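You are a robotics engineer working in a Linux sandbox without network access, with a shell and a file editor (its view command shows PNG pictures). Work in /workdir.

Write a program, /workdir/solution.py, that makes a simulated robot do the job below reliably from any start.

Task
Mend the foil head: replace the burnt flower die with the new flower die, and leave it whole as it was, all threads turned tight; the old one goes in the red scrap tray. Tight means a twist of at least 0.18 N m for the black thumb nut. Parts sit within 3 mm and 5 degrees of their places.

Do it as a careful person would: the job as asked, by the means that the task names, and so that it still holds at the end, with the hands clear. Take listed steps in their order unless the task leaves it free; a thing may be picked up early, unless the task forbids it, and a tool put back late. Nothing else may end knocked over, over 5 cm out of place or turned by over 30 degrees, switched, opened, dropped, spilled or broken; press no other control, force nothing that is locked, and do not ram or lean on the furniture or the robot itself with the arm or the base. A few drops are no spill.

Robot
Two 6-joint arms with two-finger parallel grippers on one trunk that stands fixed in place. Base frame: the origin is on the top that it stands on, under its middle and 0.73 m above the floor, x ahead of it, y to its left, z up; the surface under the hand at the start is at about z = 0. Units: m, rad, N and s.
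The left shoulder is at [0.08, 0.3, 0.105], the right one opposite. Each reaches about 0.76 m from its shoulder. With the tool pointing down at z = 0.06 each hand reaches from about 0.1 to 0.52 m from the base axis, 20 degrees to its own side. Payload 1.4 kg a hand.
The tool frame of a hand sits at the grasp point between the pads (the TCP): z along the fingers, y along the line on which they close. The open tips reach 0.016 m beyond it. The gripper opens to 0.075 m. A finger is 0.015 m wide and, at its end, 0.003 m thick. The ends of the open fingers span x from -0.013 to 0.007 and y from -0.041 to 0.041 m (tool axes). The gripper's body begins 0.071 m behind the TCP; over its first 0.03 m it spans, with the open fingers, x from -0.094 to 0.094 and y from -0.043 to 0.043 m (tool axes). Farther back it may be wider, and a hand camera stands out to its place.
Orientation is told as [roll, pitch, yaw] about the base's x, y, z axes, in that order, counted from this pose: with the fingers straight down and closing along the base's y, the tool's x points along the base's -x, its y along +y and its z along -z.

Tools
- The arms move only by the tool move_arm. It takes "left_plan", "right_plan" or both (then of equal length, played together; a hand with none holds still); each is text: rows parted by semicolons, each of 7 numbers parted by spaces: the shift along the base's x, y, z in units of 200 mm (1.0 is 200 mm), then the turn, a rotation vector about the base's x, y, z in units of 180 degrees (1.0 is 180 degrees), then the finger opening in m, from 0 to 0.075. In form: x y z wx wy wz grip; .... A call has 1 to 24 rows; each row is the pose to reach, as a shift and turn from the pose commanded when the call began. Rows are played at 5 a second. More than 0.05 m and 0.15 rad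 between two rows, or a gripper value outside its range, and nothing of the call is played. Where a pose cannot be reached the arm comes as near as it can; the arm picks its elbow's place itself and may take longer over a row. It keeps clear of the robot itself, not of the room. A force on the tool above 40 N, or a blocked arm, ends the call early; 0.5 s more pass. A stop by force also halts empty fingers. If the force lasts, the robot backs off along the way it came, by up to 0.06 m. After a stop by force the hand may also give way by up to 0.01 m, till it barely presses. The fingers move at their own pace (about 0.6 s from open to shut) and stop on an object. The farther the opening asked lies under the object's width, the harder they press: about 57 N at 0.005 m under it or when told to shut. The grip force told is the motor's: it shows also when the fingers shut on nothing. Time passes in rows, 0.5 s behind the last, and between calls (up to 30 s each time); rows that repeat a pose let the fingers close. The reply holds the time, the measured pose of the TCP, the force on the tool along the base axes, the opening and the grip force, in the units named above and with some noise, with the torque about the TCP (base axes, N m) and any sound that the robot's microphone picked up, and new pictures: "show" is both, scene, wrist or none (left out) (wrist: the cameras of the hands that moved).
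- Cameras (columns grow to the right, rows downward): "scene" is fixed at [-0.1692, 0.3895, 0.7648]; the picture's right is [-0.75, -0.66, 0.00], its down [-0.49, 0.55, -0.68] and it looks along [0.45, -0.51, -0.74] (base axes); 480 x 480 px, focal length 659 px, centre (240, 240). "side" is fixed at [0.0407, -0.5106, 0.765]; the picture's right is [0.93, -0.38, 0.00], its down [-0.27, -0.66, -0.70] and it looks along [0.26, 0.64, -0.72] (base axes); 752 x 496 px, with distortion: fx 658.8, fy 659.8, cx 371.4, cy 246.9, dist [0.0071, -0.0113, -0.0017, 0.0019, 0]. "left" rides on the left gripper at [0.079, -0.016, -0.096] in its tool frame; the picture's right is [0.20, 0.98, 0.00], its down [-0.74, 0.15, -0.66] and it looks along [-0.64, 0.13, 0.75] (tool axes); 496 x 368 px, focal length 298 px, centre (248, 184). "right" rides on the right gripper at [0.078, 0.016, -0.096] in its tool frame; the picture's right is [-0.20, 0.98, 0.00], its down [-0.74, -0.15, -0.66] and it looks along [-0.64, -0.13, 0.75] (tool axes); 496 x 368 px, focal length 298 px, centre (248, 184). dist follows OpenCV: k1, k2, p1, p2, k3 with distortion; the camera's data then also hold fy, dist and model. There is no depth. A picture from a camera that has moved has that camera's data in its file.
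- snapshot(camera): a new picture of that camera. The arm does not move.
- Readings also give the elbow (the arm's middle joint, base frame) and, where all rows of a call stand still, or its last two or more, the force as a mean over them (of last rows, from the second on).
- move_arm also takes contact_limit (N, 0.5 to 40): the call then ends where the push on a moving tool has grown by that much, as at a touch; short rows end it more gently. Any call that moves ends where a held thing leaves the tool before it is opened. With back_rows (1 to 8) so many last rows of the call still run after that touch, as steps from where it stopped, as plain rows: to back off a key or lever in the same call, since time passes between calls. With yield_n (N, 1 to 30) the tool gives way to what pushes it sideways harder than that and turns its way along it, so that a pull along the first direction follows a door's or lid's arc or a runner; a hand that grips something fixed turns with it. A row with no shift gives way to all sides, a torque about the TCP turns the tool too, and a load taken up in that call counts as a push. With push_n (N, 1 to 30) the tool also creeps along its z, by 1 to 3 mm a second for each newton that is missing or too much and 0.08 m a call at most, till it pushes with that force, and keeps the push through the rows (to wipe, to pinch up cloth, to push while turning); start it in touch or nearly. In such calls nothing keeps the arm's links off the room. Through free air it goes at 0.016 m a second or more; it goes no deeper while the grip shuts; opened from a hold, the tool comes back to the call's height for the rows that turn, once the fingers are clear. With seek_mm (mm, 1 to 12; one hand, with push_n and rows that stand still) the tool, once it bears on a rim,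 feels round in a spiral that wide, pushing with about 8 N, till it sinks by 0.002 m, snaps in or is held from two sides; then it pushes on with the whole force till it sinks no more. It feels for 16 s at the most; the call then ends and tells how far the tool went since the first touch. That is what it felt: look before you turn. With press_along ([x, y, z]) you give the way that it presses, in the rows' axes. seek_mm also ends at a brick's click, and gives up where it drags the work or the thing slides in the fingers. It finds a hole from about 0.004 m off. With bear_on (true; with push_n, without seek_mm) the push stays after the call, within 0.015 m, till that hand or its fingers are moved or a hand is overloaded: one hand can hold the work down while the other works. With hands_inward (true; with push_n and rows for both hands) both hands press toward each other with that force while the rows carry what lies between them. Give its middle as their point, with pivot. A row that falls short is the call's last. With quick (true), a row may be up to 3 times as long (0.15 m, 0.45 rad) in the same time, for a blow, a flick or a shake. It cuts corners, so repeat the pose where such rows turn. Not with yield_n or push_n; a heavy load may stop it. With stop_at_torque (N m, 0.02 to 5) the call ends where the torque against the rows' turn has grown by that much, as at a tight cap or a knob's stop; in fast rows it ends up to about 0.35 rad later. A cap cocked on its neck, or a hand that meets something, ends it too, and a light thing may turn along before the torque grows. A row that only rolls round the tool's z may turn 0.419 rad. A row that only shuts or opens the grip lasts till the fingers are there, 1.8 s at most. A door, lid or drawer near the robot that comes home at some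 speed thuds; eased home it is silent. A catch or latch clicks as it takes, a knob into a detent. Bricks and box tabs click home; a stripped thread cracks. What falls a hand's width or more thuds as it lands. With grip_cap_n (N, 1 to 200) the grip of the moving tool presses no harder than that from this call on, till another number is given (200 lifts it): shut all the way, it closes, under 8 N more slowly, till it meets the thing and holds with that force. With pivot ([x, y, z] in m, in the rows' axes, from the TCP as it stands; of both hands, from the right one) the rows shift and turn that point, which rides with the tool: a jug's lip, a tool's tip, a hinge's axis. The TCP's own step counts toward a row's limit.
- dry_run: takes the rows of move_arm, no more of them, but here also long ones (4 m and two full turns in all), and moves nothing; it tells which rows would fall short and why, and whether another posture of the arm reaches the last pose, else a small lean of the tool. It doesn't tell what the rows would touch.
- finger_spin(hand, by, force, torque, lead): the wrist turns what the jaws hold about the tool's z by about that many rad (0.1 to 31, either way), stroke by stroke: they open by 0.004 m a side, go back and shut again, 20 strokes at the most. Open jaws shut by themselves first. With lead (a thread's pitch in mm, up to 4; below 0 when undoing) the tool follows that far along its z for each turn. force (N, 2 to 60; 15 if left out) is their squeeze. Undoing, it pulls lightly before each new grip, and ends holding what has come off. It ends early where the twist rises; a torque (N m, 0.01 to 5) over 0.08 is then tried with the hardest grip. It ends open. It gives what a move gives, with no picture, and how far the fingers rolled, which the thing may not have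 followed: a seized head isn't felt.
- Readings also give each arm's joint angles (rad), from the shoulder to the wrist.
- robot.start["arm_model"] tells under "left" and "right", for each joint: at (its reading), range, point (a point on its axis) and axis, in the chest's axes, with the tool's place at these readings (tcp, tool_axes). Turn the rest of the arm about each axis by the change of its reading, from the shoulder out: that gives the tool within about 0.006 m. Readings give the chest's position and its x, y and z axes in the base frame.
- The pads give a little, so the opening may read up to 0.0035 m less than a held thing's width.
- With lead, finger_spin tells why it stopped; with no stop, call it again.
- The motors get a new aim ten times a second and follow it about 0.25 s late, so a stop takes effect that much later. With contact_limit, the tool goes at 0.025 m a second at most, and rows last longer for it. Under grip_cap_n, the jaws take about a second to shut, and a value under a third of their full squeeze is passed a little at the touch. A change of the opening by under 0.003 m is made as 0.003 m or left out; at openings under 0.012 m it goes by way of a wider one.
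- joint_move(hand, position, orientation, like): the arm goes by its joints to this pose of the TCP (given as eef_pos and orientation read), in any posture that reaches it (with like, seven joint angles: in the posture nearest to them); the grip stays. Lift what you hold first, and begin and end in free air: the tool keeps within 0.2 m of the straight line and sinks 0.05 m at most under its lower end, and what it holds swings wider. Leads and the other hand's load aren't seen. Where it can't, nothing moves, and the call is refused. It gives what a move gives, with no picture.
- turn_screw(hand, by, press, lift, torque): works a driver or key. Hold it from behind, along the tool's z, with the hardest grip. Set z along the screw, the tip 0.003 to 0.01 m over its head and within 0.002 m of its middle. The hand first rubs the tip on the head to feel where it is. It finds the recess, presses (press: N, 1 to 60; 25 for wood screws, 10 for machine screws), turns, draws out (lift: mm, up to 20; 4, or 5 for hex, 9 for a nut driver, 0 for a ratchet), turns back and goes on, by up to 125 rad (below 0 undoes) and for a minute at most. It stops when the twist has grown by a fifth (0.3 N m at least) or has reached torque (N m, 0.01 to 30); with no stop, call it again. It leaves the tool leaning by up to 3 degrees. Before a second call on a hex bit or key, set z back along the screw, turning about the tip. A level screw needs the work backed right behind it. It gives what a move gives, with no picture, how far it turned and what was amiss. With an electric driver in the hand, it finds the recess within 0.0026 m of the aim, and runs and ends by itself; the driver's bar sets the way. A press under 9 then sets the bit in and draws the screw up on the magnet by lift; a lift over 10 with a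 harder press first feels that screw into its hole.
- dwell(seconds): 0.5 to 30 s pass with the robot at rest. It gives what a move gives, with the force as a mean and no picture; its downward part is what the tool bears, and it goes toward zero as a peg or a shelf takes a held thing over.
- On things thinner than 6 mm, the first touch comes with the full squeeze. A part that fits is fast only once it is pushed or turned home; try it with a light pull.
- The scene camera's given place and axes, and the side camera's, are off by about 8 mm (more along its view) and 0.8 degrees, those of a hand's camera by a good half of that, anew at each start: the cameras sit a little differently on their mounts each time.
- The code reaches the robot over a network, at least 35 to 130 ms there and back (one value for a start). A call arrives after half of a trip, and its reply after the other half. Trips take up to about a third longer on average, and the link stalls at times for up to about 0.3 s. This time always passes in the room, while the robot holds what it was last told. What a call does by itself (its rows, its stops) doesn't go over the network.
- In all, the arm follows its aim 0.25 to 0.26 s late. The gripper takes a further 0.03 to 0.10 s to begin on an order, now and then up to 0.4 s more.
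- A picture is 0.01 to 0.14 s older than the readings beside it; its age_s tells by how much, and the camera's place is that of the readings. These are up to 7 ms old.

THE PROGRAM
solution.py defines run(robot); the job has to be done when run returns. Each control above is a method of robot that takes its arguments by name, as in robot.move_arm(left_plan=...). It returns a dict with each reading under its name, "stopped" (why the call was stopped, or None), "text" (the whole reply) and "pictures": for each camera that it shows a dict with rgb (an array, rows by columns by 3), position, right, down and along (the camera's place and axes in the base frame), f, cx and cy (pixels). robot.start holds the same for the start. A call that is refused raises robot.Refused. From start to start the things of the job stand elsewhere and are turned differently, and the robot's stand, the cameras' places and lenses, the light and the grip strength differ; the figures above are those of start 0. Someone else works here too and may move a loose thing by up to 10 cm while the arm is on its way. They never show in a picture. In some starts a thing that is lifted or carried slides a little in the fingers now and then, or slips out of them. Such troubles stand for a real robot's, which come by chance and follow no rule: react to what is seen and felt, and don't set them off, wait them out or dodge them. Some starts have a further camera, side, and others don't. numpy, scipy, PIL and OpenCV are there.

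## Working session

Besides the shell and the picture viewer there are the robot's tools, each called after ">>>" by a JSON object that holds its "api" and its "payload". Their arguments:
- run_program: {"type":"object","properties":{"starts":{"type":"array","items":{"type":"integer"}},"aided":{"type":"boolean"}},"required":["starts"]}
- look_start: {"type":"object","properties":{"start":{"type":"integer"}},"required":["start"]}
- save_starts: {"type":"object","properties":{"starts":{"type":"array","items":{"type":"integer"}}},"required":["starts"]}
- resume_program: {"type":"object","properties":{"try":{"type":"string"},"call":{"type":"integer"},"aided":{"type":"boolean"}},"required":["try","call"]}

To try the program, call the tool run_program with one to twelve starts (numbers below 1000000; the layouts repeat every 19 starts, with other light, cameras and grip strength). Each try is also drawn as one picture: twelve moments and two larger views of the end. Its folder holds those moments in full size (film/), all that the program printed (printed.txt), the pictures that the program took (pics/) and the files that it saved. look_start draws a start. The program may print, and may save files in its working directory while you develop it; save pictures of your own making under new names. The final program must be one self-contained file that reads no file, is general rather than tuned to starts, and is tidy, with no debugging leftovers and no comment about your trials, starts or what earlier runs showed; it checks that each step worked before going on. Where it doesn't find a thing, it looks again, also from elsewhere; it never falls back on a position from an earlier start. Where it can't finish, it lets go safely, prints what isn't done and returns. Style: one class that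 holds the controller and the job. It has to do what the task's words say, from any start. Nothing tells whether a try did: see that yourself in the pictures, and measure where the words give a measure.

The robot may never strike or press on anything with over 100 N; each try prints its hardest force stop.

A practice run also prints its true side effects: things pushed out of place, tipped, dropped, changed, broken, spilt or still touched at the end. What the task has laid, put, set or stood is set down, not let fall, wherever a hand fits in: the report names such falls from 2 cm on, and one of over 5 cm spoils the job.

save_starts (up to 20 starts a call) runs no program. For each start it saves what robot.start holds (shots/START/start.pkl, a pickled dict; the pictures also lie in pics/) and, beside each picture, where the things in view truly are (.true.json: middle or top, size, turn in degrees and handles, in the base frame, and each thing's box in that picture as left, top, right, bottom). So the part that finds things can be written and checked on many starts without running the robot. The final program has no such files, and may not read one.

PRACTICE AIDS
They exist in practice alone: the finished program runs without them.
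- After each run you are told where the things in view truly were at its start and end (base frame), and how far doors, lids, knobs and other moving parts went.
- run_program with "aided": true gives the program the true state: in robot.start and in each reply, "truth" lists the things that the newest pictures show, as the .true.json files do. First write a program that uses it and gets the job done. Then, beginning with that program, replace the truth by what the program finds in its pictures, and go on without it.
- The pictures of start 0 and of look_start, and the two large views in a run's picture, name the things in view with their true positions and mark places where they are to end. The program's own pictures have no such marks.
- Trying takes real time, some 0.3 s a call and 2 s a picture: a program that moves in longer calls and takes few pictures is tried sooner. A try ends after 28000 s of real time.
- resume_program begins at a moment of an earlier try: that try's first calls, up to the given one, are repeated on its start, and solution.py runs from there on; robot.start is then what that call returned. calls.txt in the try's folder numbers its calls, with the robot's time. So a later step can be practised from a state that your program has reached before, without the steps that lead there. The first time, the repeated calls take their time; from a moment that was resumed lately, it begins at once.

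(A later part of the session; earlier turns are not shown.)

View /tmp/scenes0.png

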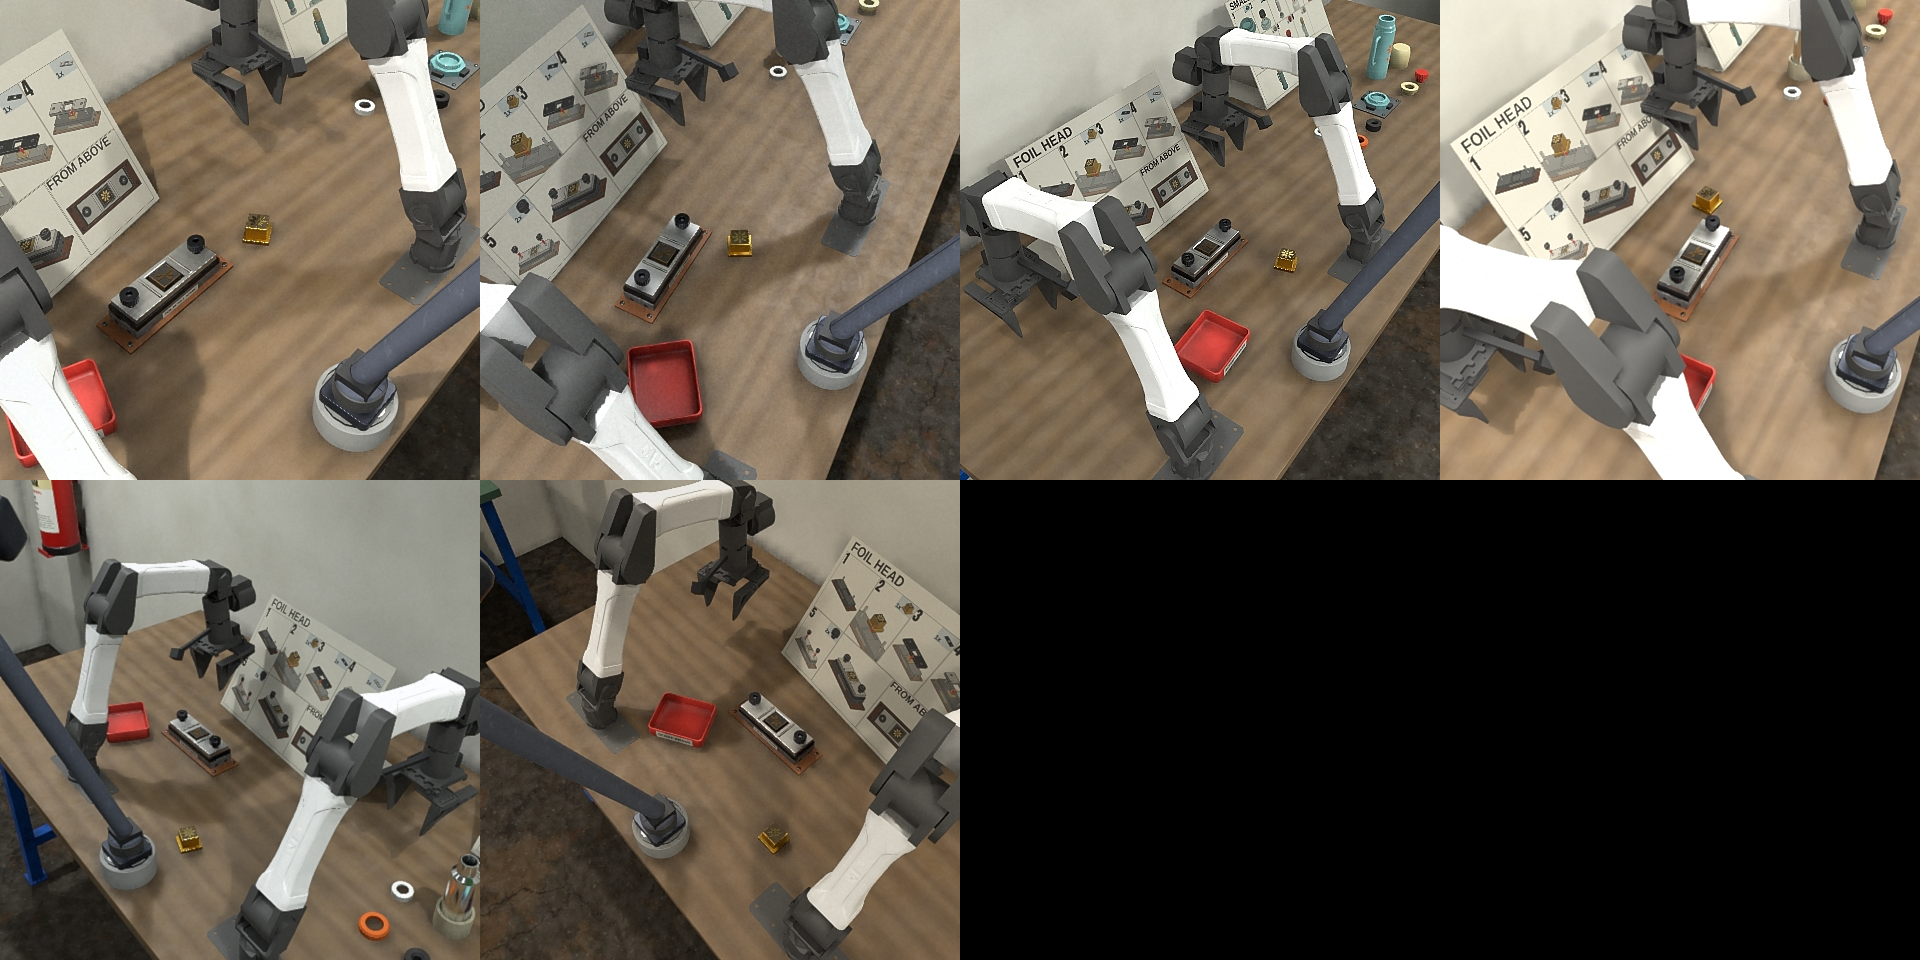

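View /tmp/scenes1.png

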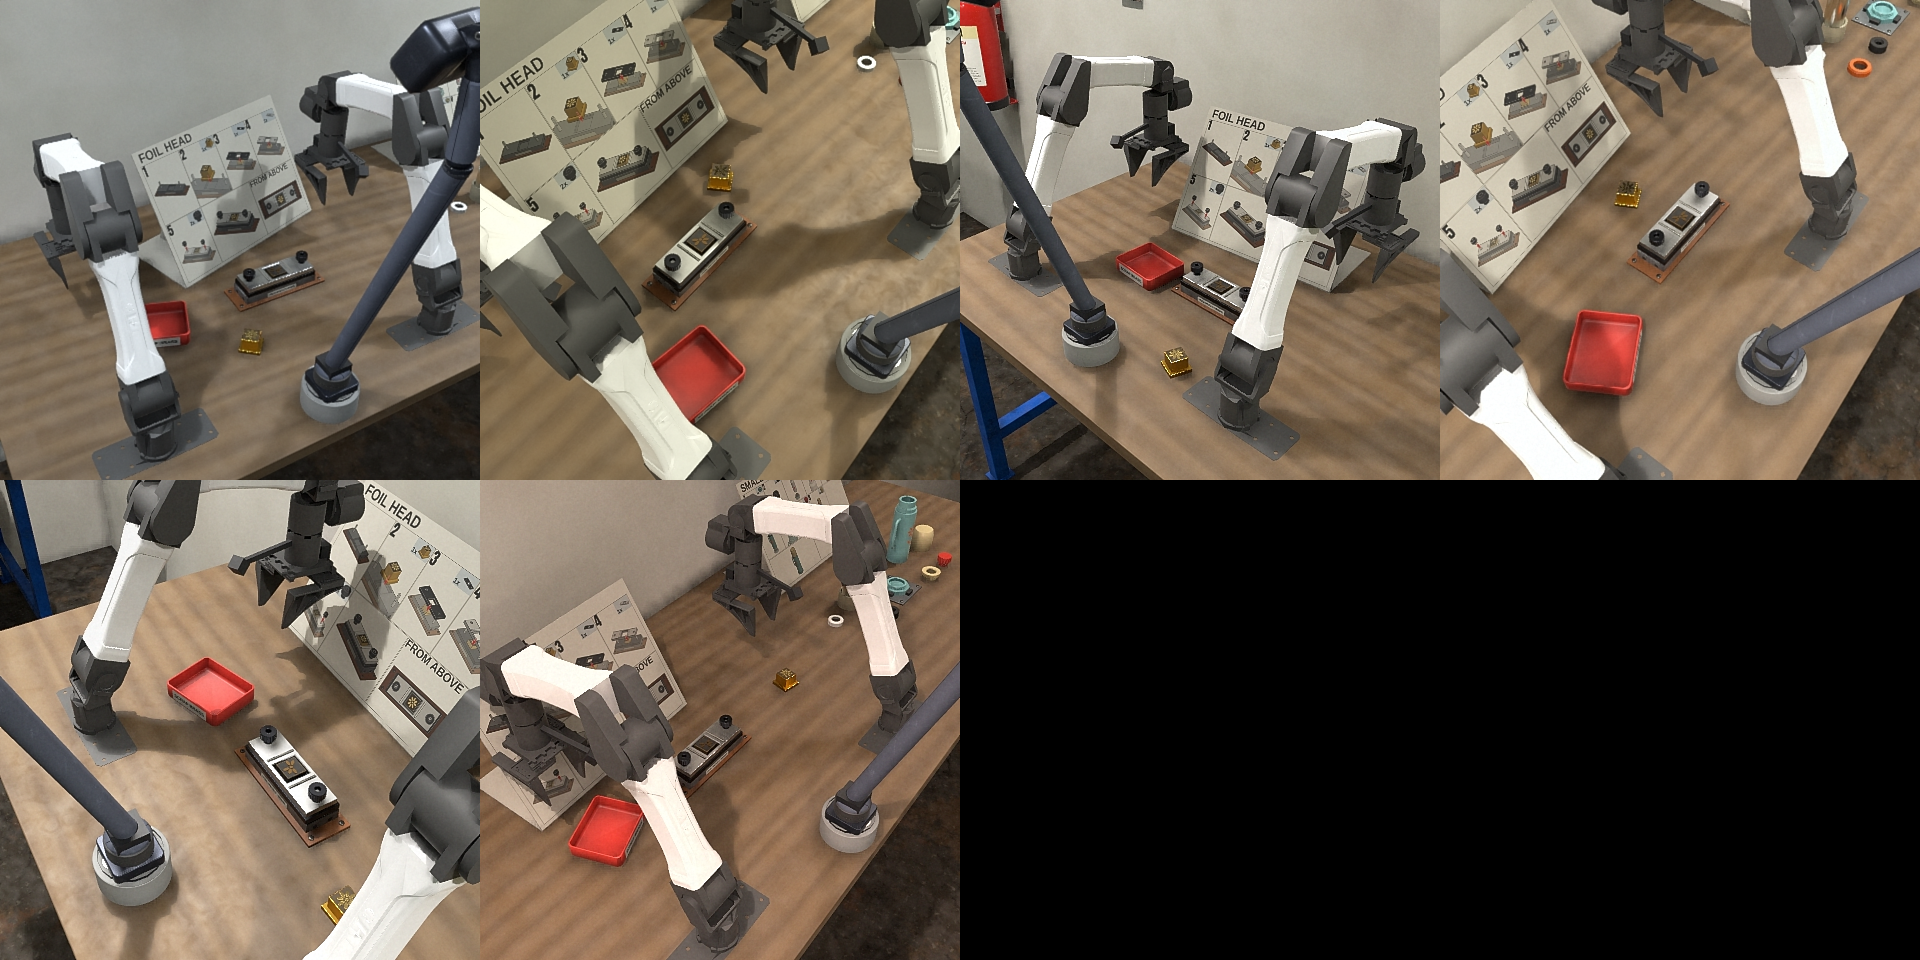

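View /tmp/scenes2.png

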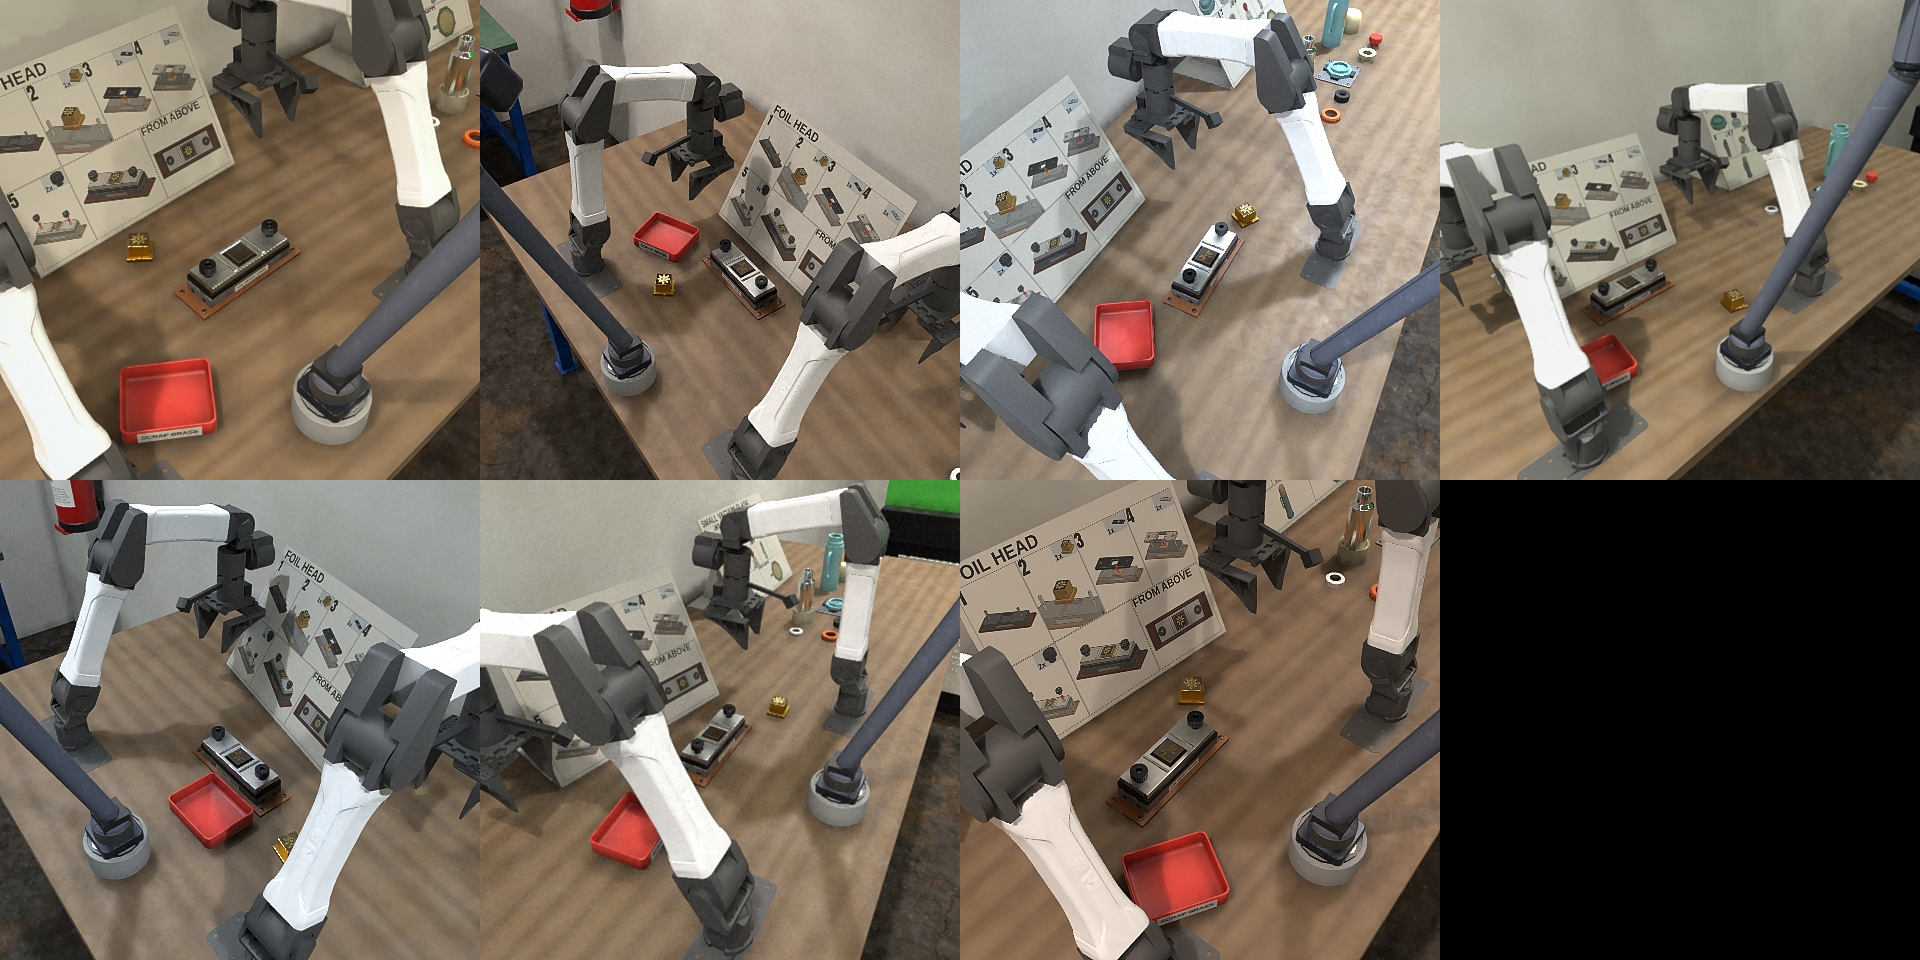

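View /tmp/side0.png

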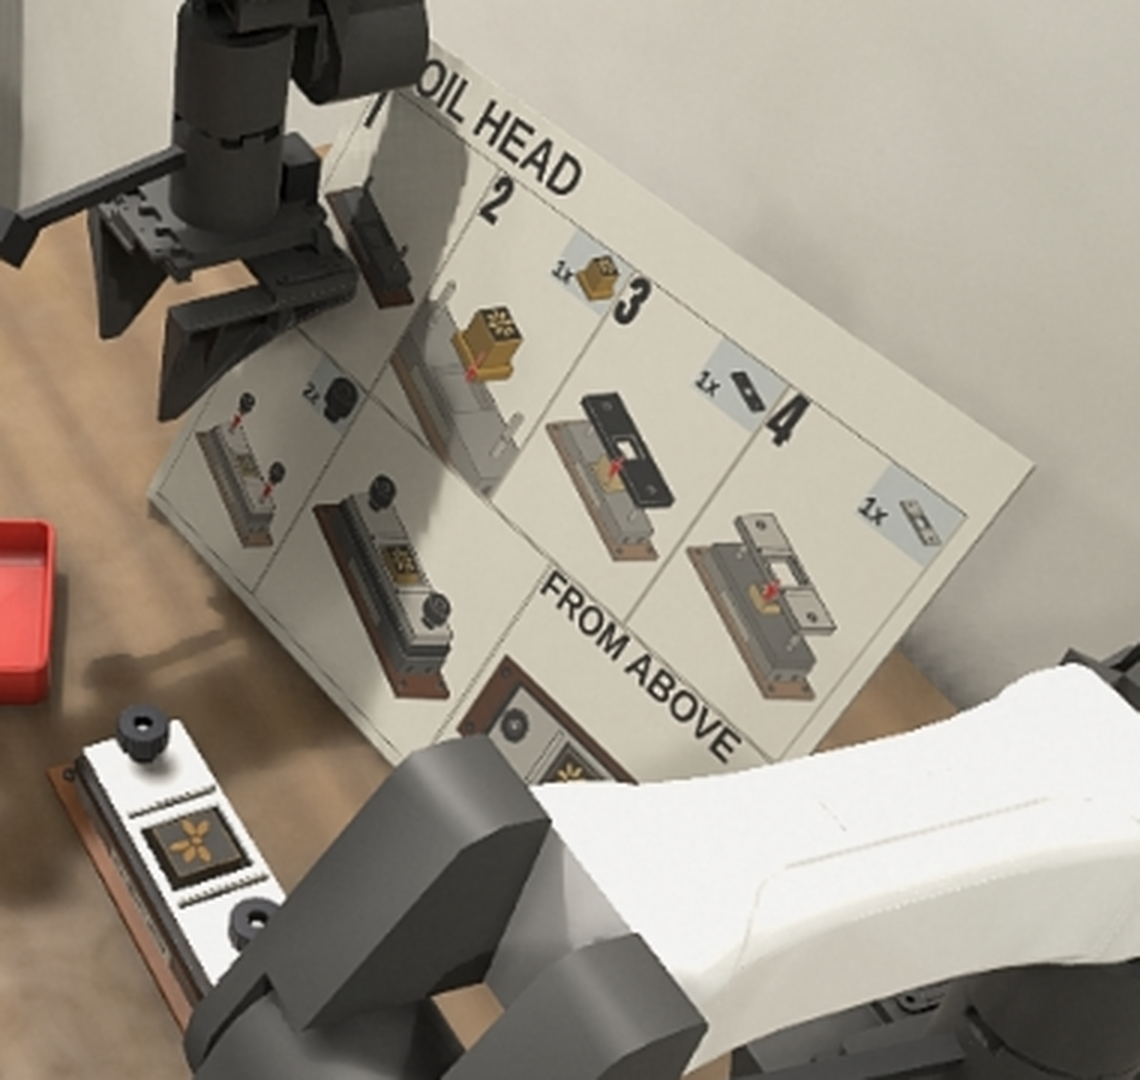

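```bash
mkdir -p /workdir/dev && cd /workdir && cat > dev/base.py <<'E'
import numpy as np, pickle, time
from scipy.spatial.transform import Rotation as Rot
R0=np.diag([-1.,1,-1])
def rpy(o): return Rot.from_euler('xyz',o).as_matrix()@R0
def down(yaw,roll=0,pitch=0): return rpy([roll,pitch,np.radians(yaw)])
class Dev:
    def __init__(s,robot):
        s.r=robot; s.last=robot.start; s.log=[('start',{},robot.start)]
        s.grip={h:robot.start[h+'_finger_gap'] for h in('left','right')}
    def call(s,name,quiet=False,**k):
        o=getattr(s.r,name)(**k)
        s.log.append((name,k,o))
        if 'left_eef_pos' in o: s.last=o
        return o
    def pose(s,h): return np.array(s.last[h+'_eef_pos']),rpy(s.last[h+'_orientation'])
    def rel(s,h,d=(0,0,0),w=(0,0,0),grip=None,step=0.03,astep=0.14,hold=0,**k):
        d=np.array(d,float);w=np.array(w,float)
        if grip is not None: s.grip[h]=grip
        n=max(1,int(np.ceil(np.linalg.norm(d)/step)),int(np.ceil(np.linalg.norm(w)/astep)))
        rows=[np.r_[d*(i+1)/n/0.2,w*(i+1)/n/np.pi,s.grip[h]] for i in range(n)]
        rows+=[rows[-1]]*hold
        return s.call('move_arm',**{h+'_plan':';'.join(' '.join('%.5f'%v for v in r) for r in rows)},**k)
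    def goto(s,h,p,R,it=2,**k):
        for i in range(it):
            q,Q=s.pose(h)
            o=s.rel(h,np.array(p)-q,Rot.from_matrix(R@Q.T).as_rotvec(),**k)
            s.rep(h,'goto%d'%i,np.array(p),R)
        return o
    def rep(s,h,tag='',p=None,R=None):
        o=s.last;q,Q=s.pose(h)
        e='' if p is None else ' err %s %s'%(np.round((q-p)*1000,1),np.round(np.degrees(Rot.from_matrix(Q@R.T).as_rotvec()),1))
        print(len(s.log)-1,tag,h,'t',o['t'],o[h+'_eef_pos'],o[h+'_orientation'],'F',o[h+'_wrist_force'],'T',o[h+'_torque'],'gap',o[h+'_finger_gap'],o[h+'_finger_force'],o['stopped'] or '',e)
    def snap(s,c): return s.call('snapshot',camera=c)
    def save(s): pickle.dump(s.log,open('log.pkl','wb'))
    def thing(s,name,i=0):
        for n,k,o in s.log[::-1]:
            t=o.get('truth')
            if t:
                t=t['things'] if isinstance(t,dict) else t
                l=[x for x in t if x['name']==name]
                if len(l)>i: return l[i]
E
cat > dev/e1.py <<'E'
def run(robot):
    d=Dev(robot)
    try:
        print(robot.start.get('truth'))
        h='right'
        d.rel(h,(-0.08,0,0.05));d.rep(h)
        d.goto(h,(0.31,-0.1,0.17),down(60))
        o=d.snap(h); print(o.keys()); print(o['text'])
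        d.goto(h,(0.31,0.02,0.13),down(90),it=3); d.snap(h)
        d.goto(h,(0.31,0.02,0.09),down(90),it=3); d.snap(h); d.snap('scene'); d.snap('side')
        d.goto(h,(0.31,-0.044,0.10),down(90),it=3); d.snap(h)
        d.goto(h,(0.31,-0.044,0.10),down(45),it=3); d.snap(h)
        d.goto(h,(0.31,-0.044,0.10),down(0),it=3); d.snap(h)
        d.goto(h,(0.31,0.02,0.10),down(0),it=3); d.snap(h)
        d.goto(h,(0.29,-0.158,0.07),down(30),it=3); d.snap(h)
        for g in (0.05,0.025,0.0):
            d.rel(h,grip=g);d.rep(h);d.snap(h)
        d.rel(h,(0,0,0.08),grip=0.075)
        d.goto(h,(0.30,-0.05,0.20),down(20,0,-0.6),it=1); o=d.snap(h)
        print(d.log[-2][2]['text'])
    finally: d.save()
E
cat dev/base.py dev/e1.py > solution.py
```

```text
(no output)
```

>>> {"api": "run_program", "payload": {"starts": [0], "aided": true}}

```text
start 0: the program ran to its end; ended at 33 s after 43 calls; force stops 0; side effects: none; picture: runs/002_start0/film.png
truly, at the start (base frame, m): new flower die middle [0.29, -0.158, 0.016], turned -148.0 degrees; black die frame middle [0.31, 0.02, 0.029], turned -90.0 degrees; silver foil guide middle [0.31, 0.02, 0.04], turned -90.0 degrees; black thumb nut middle [0.31, 0.084, 0.055], turned -90.0 degrees; black thumb nut middle [0.31, -0.044, 0.055], turned -90.0 degrees; burnt flower die middle [0.31, 0.02, 0.032], turned -90.0 degrees; scrap top [0.27, 0.242, 0.004], turned -113.0 degrees; red scrap tray middle [0.27, 0.242, 0.015], turned -113.0 degrees; foil head leaflet middle [0.531, 0.109, 0.133], turned -82.0 degrees; white mouth seal middle [0.35, -0.545, 0.006], turned 90.0 degrees; black liner cushion middle [0.255, -0.655, 0.01], turned 90.0 degrees
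truly, at the end (base frame, m): new flower die middle [0.29, -0.158, 0.016], turned -148.0 degrees; black die frame middle [0.31, 0.02, 0.029], turned -90.0 degrees; silver foil guide middle [0.31, 0.02, 0.04], turned -90.0 degrees; black thumb nut middle [0.31, 0.084, 0.055], turned -90.0 degrees; black thumb nut middle [0.31, -0.044, 0.055], turned -37.0 degrees; burnt flower die middle [0.31, 0.02, 0.032], turned -90.0 degrees; red scrap tray middle [0.27, 0.242, 0.015], turned -113.0 degrees; foil head leaflet middle [0.531, 0.109, 0.133], turned -82.0 degrees
075 0.0   err [ 0.1 -0.9  2.8] [ 0.3 -0.4 -1.4]
25 goto2 right t 20.1 [0.3103, -0.0436, 0.1028] [0.009, -0.009, -0.03] F [-1.3, 0.3, -0.7] T [-0.01, -0.02, 0.0] gap 0.075 0.0   err [0.3 0.4 2.8] [ 0.5 -0.5 -1.7]
27 goto0 right t 21.4 [0.3112, 0.0216, 0.1019] [0.028, -0.023, 0.018] F [-4.9, -6.4, -2.4] T [-0.04, -0.05, 0.05] gap 0.075 0.1   err [1.2 1.6 1.9] [ 1.6 -1.3  1. ]
28 goto1 right t 22.3 [0.308, 0.019, 0.1021] [0.0, 0.005, -0.002] F [-5.9, -6.6, -3.6] T [0.02, -0.01, 0.05] gap 0.075 0.0   err [-2.  -1.   2.1] [ 0.   0.3 -0.1]
29 goto2 right t 23.1 [0.3103, 0.0208, 0.1026] [-0.002, 0.005, -0.004] F [-5.4, -6.4, -2.7] T [0.06, -0.08, 0.07] gap 0.075 0.1   err [0.3 0.8 2.6] [-0.1  0.3 -0.2]
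31 goto0 right t 25.1 [0.2919, -0.1486, 0.0644] [0.002, 0.023, 0.473] F [3.8, 3.0, 0.1] T [0.07, -0.02, -0.05] gap 0.075 0.0   err [ 1.9  9.4 -5.6] [-0.5  1.2 -2.9]
32 goto1 right t 25.9 [0.2894, -0.1591, 0.0714] [0.0, 0.002, 0.544] F [3.2, 2.6, 0.9] T [0.05, 0.03, -0.08] gap 0.075 0.1   err [-0.6 -1.1  1.4] [-0.1  0.1  1.2]
33 goto2 right t 26.7 [0.2876, -0.1614, 0.0688] [0.0, 0.007, 0.558] F [5.3, 3.3, 1.6] T [0.03, 0.06, 0.01] gap 0.075 0.1   err [-2.4 -3.4 -1.2] [-0.2  0.3  2. ]
35  right t 27.8 [0.2879, -0.1615, 0.0688] [-0.002, 0.005, 0.558] F [3.8, 3.6, 0.6] T [0.02, 0.07, 0.0] gap 0.0499 0.1  
37  right t 28.9 [0.2879, -0.1618, 0.0687] [-0.004, 0.005, 0.557] F [3.3, 2.5, 1.0] T [0.02, 0.08, 0.0] gap 0.0251 0.1  
39  right t 29.9 [0.2878, -0.1618, 0.0687] [-0.002, 0.005, 0.557] F [2.6, 3.0, 0.5] T [-0.01, 0.03, 0.02] gap 0.0 43.8  
42 goto0 right t 32.8 [0.2915, -0.0543, 0.2017] [-0.009, -0.55, 0.382] F [3.3, 4.3, 3.3] T [-0.1, 0.09, 0.07] gap 0.075 0.0   err [-8.5 -4.3  1.7] [-1.4  2.5  1.6]
t: 32.8
left_eef_pos: [0.3981, 0.2932, 0.1154]
left_orientation: [-0.015, 0.003, 0.007]
left_wrist_force: [-0.2, -0.5, 0.1]
left_torque: [0.01, -0.03, -0.01]
left_finger_gap: 0.075
left_finger_force: 0.1
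left_joint angles: [0.01, 0.433, 0.0, 1.335, 1.377, 1.555, 0.017]
left_elbow: [0.191, 0.299, 0.345]
right_eef_pos: [0.2915, -0.0543, 0.2017]
right_orientation: [-0.009, -0.55, 0.382]
right_wrist_force: [3.3, 4.3, 3.3]
right_torque: [-0.1, 0.09, 0.07]
right_finger_gap: 0.075
right_finger_force: 0.0
right_joint angles: [0.89, -0.019, 0.0, 1.58, 1.093, 1.834, 0.443]
right_elbow: [0.0691, -0.2879, 0.369]
right joints allow a turn about the tool's z of: [1.571, -2.618]
chest position: [-0.0001, -0.0001, 0.1051]
chest axes: [[1.0, 0.0, 0.0], [0.0, 1.0, 0.0], [0.0, 0.0, 1.0]]
```

```bash
cd /workdir/runs/002_start0; ls . pics | head -60; cut -c1-220 printed.txt | head -50
```

```text
.:
calls.txt
film
film.png
log.pkl
pics
printed.txt
solution.py

pics:
000_left.json
000_left.png
000_right.json
000_right.png
000_scene.json
000_scene.png
000_side.json
000_side.png
004_right.json
004_right.png
009_right.json
009_right.png
013_right.json
013_right.png
014_scene.json
014_scene.png
015_side.json
015_side.png
019_right.json
019_right.png
024_right.json
024_right.png
028_right.json
028_right.png
033_right.json
033_right.png
038_right.json
038_right.png
040_right.json
040_right.png
042_right.json
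042_right.png
044_right.json
044_right.png
048_right.json
048_right.png
[{'name': 'new flower die', 'centre': [0.29, -0.158, 0.016], 'size': [0.042, 0.042, 0.032], 'yaw': -148.0, 'tilt': 0, 'foot_top_z': [0.0, 0.032]}, {'name': 'black die frame', 'centre': [0.31, 0.02, 0.029], 'size': [0.164
1  right t 1.4 [0.3243, -0.2943, 0.1693] [0.014, 0.005, 0.014] F [4.6, 0.8, 1.7] T [0.0, -0.1, 0.02] gap 0.075 0.1  
2 goto0 right t 3.3 [0.3072, -0.1712, 0.1698] [0.016, 0.002, 0.64] F [-6.0, -2.1, -4.7] T [0.08, 0.0, -0.07] gap 0.075 0.0   err [ -2.8 -71.2  -0.2] [  0.5   0.8 -23.3]
3 goto1 right t 4.3 [0.3045, -0.1494, 0.1695] [0.009, -0.002, 0.771] F [-5.4, -2.6, -4.1] T [0.08, -0.03, -0.07] gap 0.075 0.1   err [ -5.5 -49.4  -0.5] [  0.4   0.3 -15.8]
dict_keys(['stopped', 'text', 'taken', 'truth', 'pictures'])
taken
5 goto0 right t 5.9 [0.3098, -0.0226, 0.1379] [-0.004, -0.012, 1.387] F [-5.4, -6.4, -4.1] T [0.06, 0.04, -0.08] gap 0.075 0.0   err [ -0.2 -42.6   7.9] [  0.7  -0.3 -10.5]
6 goto1 right t 6.7 [0.3116, -0.0123, 0.1355] [-0.009, -0.016, 1.438] F [-5.3, -6.9, -3.0] T [0.05, -0.02, -0.04] gap 0.075 0.0   err [  1.6 -32.3   5.5] [ 0.9 -0.6 -7.6]
7 goto2 right t 7.5 [0.3104, -0.0055, 0.1327] [-0.01, -0.014, 1.471] F [-5.6, -7.0, -4.8] T [0.04, 0.01, -0.05] gap 0.075 0.0   err [  0.4 -25.5   2.7] [ 0.8 -0.6 -5.7]
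9 goto0 right t 8.6 [0.3089, 0.0206, 0.0955] [0.0, 0.002, 1.571] F [0.5, 0.6, 1.2] T [-0.01, 0.08, -0.06] gap 0.075 0.0   err [-1.1  0.6  5.5] [-0.1 -0.   0. ]
10 goto1 right t 9.4 [0.3108, 0.0212, 0.0881] [-0.002, -0.002, 1.578] F [1.3, 1.7, 2.2] T [-0.02, 0.04, -0.06] gap 0.075 0.0   err [ 0.8  1.2 -1.9] [ 0.1 -0.1  0.4]
11 goto2 right t 10.2 [0.3111, 0.0213, 0.0863] [-0.002, -0.002, 1.578] F [-0.6, 0.2, 0.5] T [0.02, 0.04, -0.05] gap 0.075 0.1   err [ 1.1  1.3 -3.7] [ 0.1 -0.1  0.4]
15 goto0 right t 11.6 [0.3072, -0.0433, 0.0955] [0.016, 0.024, 1.567] F [3.0, 5.3, 1.9] T [0.01, 0.06, -0.06] gap 0.075 0.0   err [-2.8  0.7 -4.5] [-1.4  0.9 -0.2]
16 goto1 right t 12.5 [0.3096, -0.0443, 0.0962] [0.005, 0.012, 1.573] F [4.0, 6.4, 1.3] T [-0.01, 0.07, -0.05] gap 0.075 0.1   err [-0.4 -0.3 -3.8] [-0.7  0.3  0.1]
17 goto2 right t 13.3 [0.3114, -0.0441, 0.099] [-0.005, -0.002, 1.574] F [4.1, 5.9, 1.2] T [-0.05, 0.01, -0.09] gap 0.075 0.0   err [ 1.4 -0.1 -1. ] [ 0.1 -0.3  0.2]
19 goto0 right t 15.1 [0.3105, -0.0447, 0.1087] [-0.009, -0.033, 0.843] F [-3.4, -3.6, -1.6] T [0.07, 0.01, 0.04] gap 0.075 0.1   err [ 0.5 -0.7  8.7] [ 1.  -1.7  3.3]
20 goto1 right t 15.9 [0.3095, -0.043, 0.1005] [-0.005, -0.002, 0.766] F [-3.7, -4.0, -2.6] T [0.04, 0.04, 0.05] gap 0.075 0.2   err [-0.5  1.   0.5] [-0.1 -0.3 -1.1]
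21 goto2 right t 16.7 [0.3099, -0.0443, 0.1003] [-0.005, 0.002, 0.756] F [-6.0, -4.5, -3.9] T [0.04, -0.03, -0.03] gap 0.075 0.0   err [-0.1 -0.3  0.3] [-0.3 -0.1 -1.7]
23 goto0 right t 18.6 [0.3121, -0.0477, 0.0892] [-0.03, 0.033, 0.05] F [6.3, 5.7, 1.7] T [-0.06, 0.05, 0.1] gap 0.075 0.0   err [  2.1  -3.7 -10.8] [-1.8  1.8  2.9]
24 goto1 right t 19.3 [0.3101, -0.0449, 0.1028] [0.005, -0.007, -0.025] F [4.8, 3.2, 1.9] T [-0.11, -0.03, 0.09] gap 0.075 0.0   err [ 0.1 -0.9  2.8] [ 0.3 -0.4 -1.4]
25 goto2 right t 20.1 [0.3103, -0.0436, 0.1028] [0.009, -0.009, -0.03] F [-1.3, 0.3, -0.7] T [-0.01, -0.02, 0.0] gap 0.075 0.0   err [0.3 0.4 2.8] [ 0.5 -0.5 -1.7]
27 goto0 right t 21.4 [0.3112, 0.0216, 0.1019] [0.028, -0.023, 0.018] F [-4.9, -6.4, -2.4] T [-0.04, -0.05, 0.05] gap 0.075 0.1   err [1.2 1.6 1.9] [ 1.6 -1.3  1. ]
28 goto1 right t 22.3 [0.308, 0.019, 0.1021] [0.0, 0.005, -0.002] F [-5.9, -6.6, -3.6] T [0.02, -0.01, 0.05] gap 0.075 0.0   err [-2.  -1.   2.1] [ 0.   0.3 -0.1]
29 goto2 right t 23.1 [0.3103, 0.0208, 0.1026] [-0.002, 0.005, -0.004] F [-5.4, -6.4, -2.7] T [0.06, -0.08, 0.07] gap 0.075 0.1   err [0.3 0.8 2.6] [-0.1  0.3 -0.2]
31 goto0 right t 25.1 [0.2919, -0.1486, 0.0644] [0.002, 0.023, 0.473] F [3.8, 3.0, 0.1] T [0.07, -0.02, -0.05] gap 0.075 0.0   err [ 1.9  9.4 -5.6] [-0.5  1.2 -2.9]
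32 goto1 right t 25.9 [0.2894, -0.1591, 0.0714] [0.0, 0.002, 0.544] F [3.2, 2.6, 0.9] T [0.05, 0.03, -0.08] gap 0.075 0.1   err [-0.6 -1.1  1.4] [-0.1  0.1  1.2]
33 goto2 right t 26.7 [0.2876, -0.1614, 0.0688] [0.0, 0.007, 0.558] F [5.3, 3.3, 1.6] T [0.03, 0.06, 0.01] gap 0.075 0.1   err [-2.4 -3.4 -1.2] [-0.2  0.3  2. ]
35  right t 27.8 [0.2879, -0.1615, 0.0688] [-0.002, 0.005, 0.558] F [3.8, 3.6, 0.6] T [0.02, 0.07, 0.0] gap 0.0499 0.1  
37  right t 28.9 [0.2879, -0.1618, 0.0687] [-0.004, 0.005, 0.557] F [3.3, 2.5, 1.0] T [0.02, 0.08, 0.0] gap 0.0251 0.1  
39  right t 29.9 [0.2878, -0.1618, 0.0687] [-0.002, 0.005, 0.557] F [2.6, 3.0, 0.5] T [-0.01, 0.03, 0.02] gap 0.0 43.8  
42 goto0 right t 32.8 [0.2915, -0.0543, 0.2017] [-0.009, -0.55, 0.382] F [3.3, 4.3, 3.3] T [-0.1, 0.09, 0.07] gap 0.075 0.0   err [-8.5 -4.3  1.7] [-1.4  2.5  1.6]
t: 32.8
left_eef_pos: [0.3981, 0.2932, 0.1154]
left_orientation: [-0.015, 0.003, 0.007]
left_wrist_force: [-0.2, -0.5, 0.1]
left_torque: [0.01, -0.03, -0.01]
left_finger_gap: 0.075
left_finger_force: 0.1
left_joint angles: [0.01, 0.433, 0.0, 1.335, 1.377, 1.555, 0.017]
left_elbow: [0.191, 0.299, 0.345]
right_eef_pos: [0.2915, -0.0543, 0.2017]
right_orientation: [-0.009, -0.55, 0.382]
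right_wrist_force: [3.3, 4.3, 3.3]
right_torque: [-0.1, 0.09, 0.07]
right_finger_gap: 0.075
right_finger_force: 0.0
right_joint angles: [0.89, -0.019, 0.0, 1.58, 1.093, 1.834, 0.443]
right_elbow: [0.0691, -0.2879, 0.369]
right joints allow a turn about the tool's z of: [1.571, -2.618]
chest position: [-0.0001, -0.0001, 0.1051]
```

```bash
cd /workdir; cat > dev/mont.py <<'E'
import sys,pickle,numpy as np
from PIL import Image,ImageDraw
def pics(run):
    log=pickle.load(open(f'{run}/log.pkl','rb'))
    out=[]
    for i,(n,k,o) in enumerate(log):
        for c,p in (o.get('pictures') or {}).items(): out.append((i,c,p))
    return log,out
def montage(items,fn,cols=3,scale=1.0,crop=None):
    ims=[]
    for lab,im in items:
        im=Image.fromarray(im) if not isinstance(im,Image.Image) else im
        if crop: im=im.crop(crop)
        if scale!=1: im=im.resize((int(im.width*scale),int(im.height*scale)),Image.LANCZOS)
        im=im.copy();ImageDraw.Draw(im).text((3,3),str(lab),fill=(0,255,255)); ims.append(im)
    w=max(i.width for i in ims);h=max(i.height for i in ims)
    W=Image.new('RGB',(w*min(cols,len(ims)),h*((len(ims)+cols-1)//cols)))
    for j,im in enumerate(ims): W.paste(im,(w*(j%cols),h*(j//cols)))
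    W.save(fn)
if __name__=='__main__':
    log,P=pics(sys.argv[1])
    sel=sys.argv[2] if len(sys.argv)>2 else 'all'
    if sel=='all': it=[(f'{i} {c}',p['rgb']) for i,c,p in P if i>0 and c in('left','right')]
    else:
        ids=[int(x) for x in sel.split(',')]; it=[(f'{i} {c}',p['rgb']) for j in ids for i,c,p in P if i==j]
    montage(it,'/tmp/m.png',int(sys.argv[3]) if len(sys.argv)>3 else 3,float(sys.argv[4]) if len(sys.argv)>4 else 1,eval(sys.argv[5]) if len(sys.argv)>5 else None)
E
python3 dev/mont.py runs/002_start0 all 4
```

```text
(no output)
```

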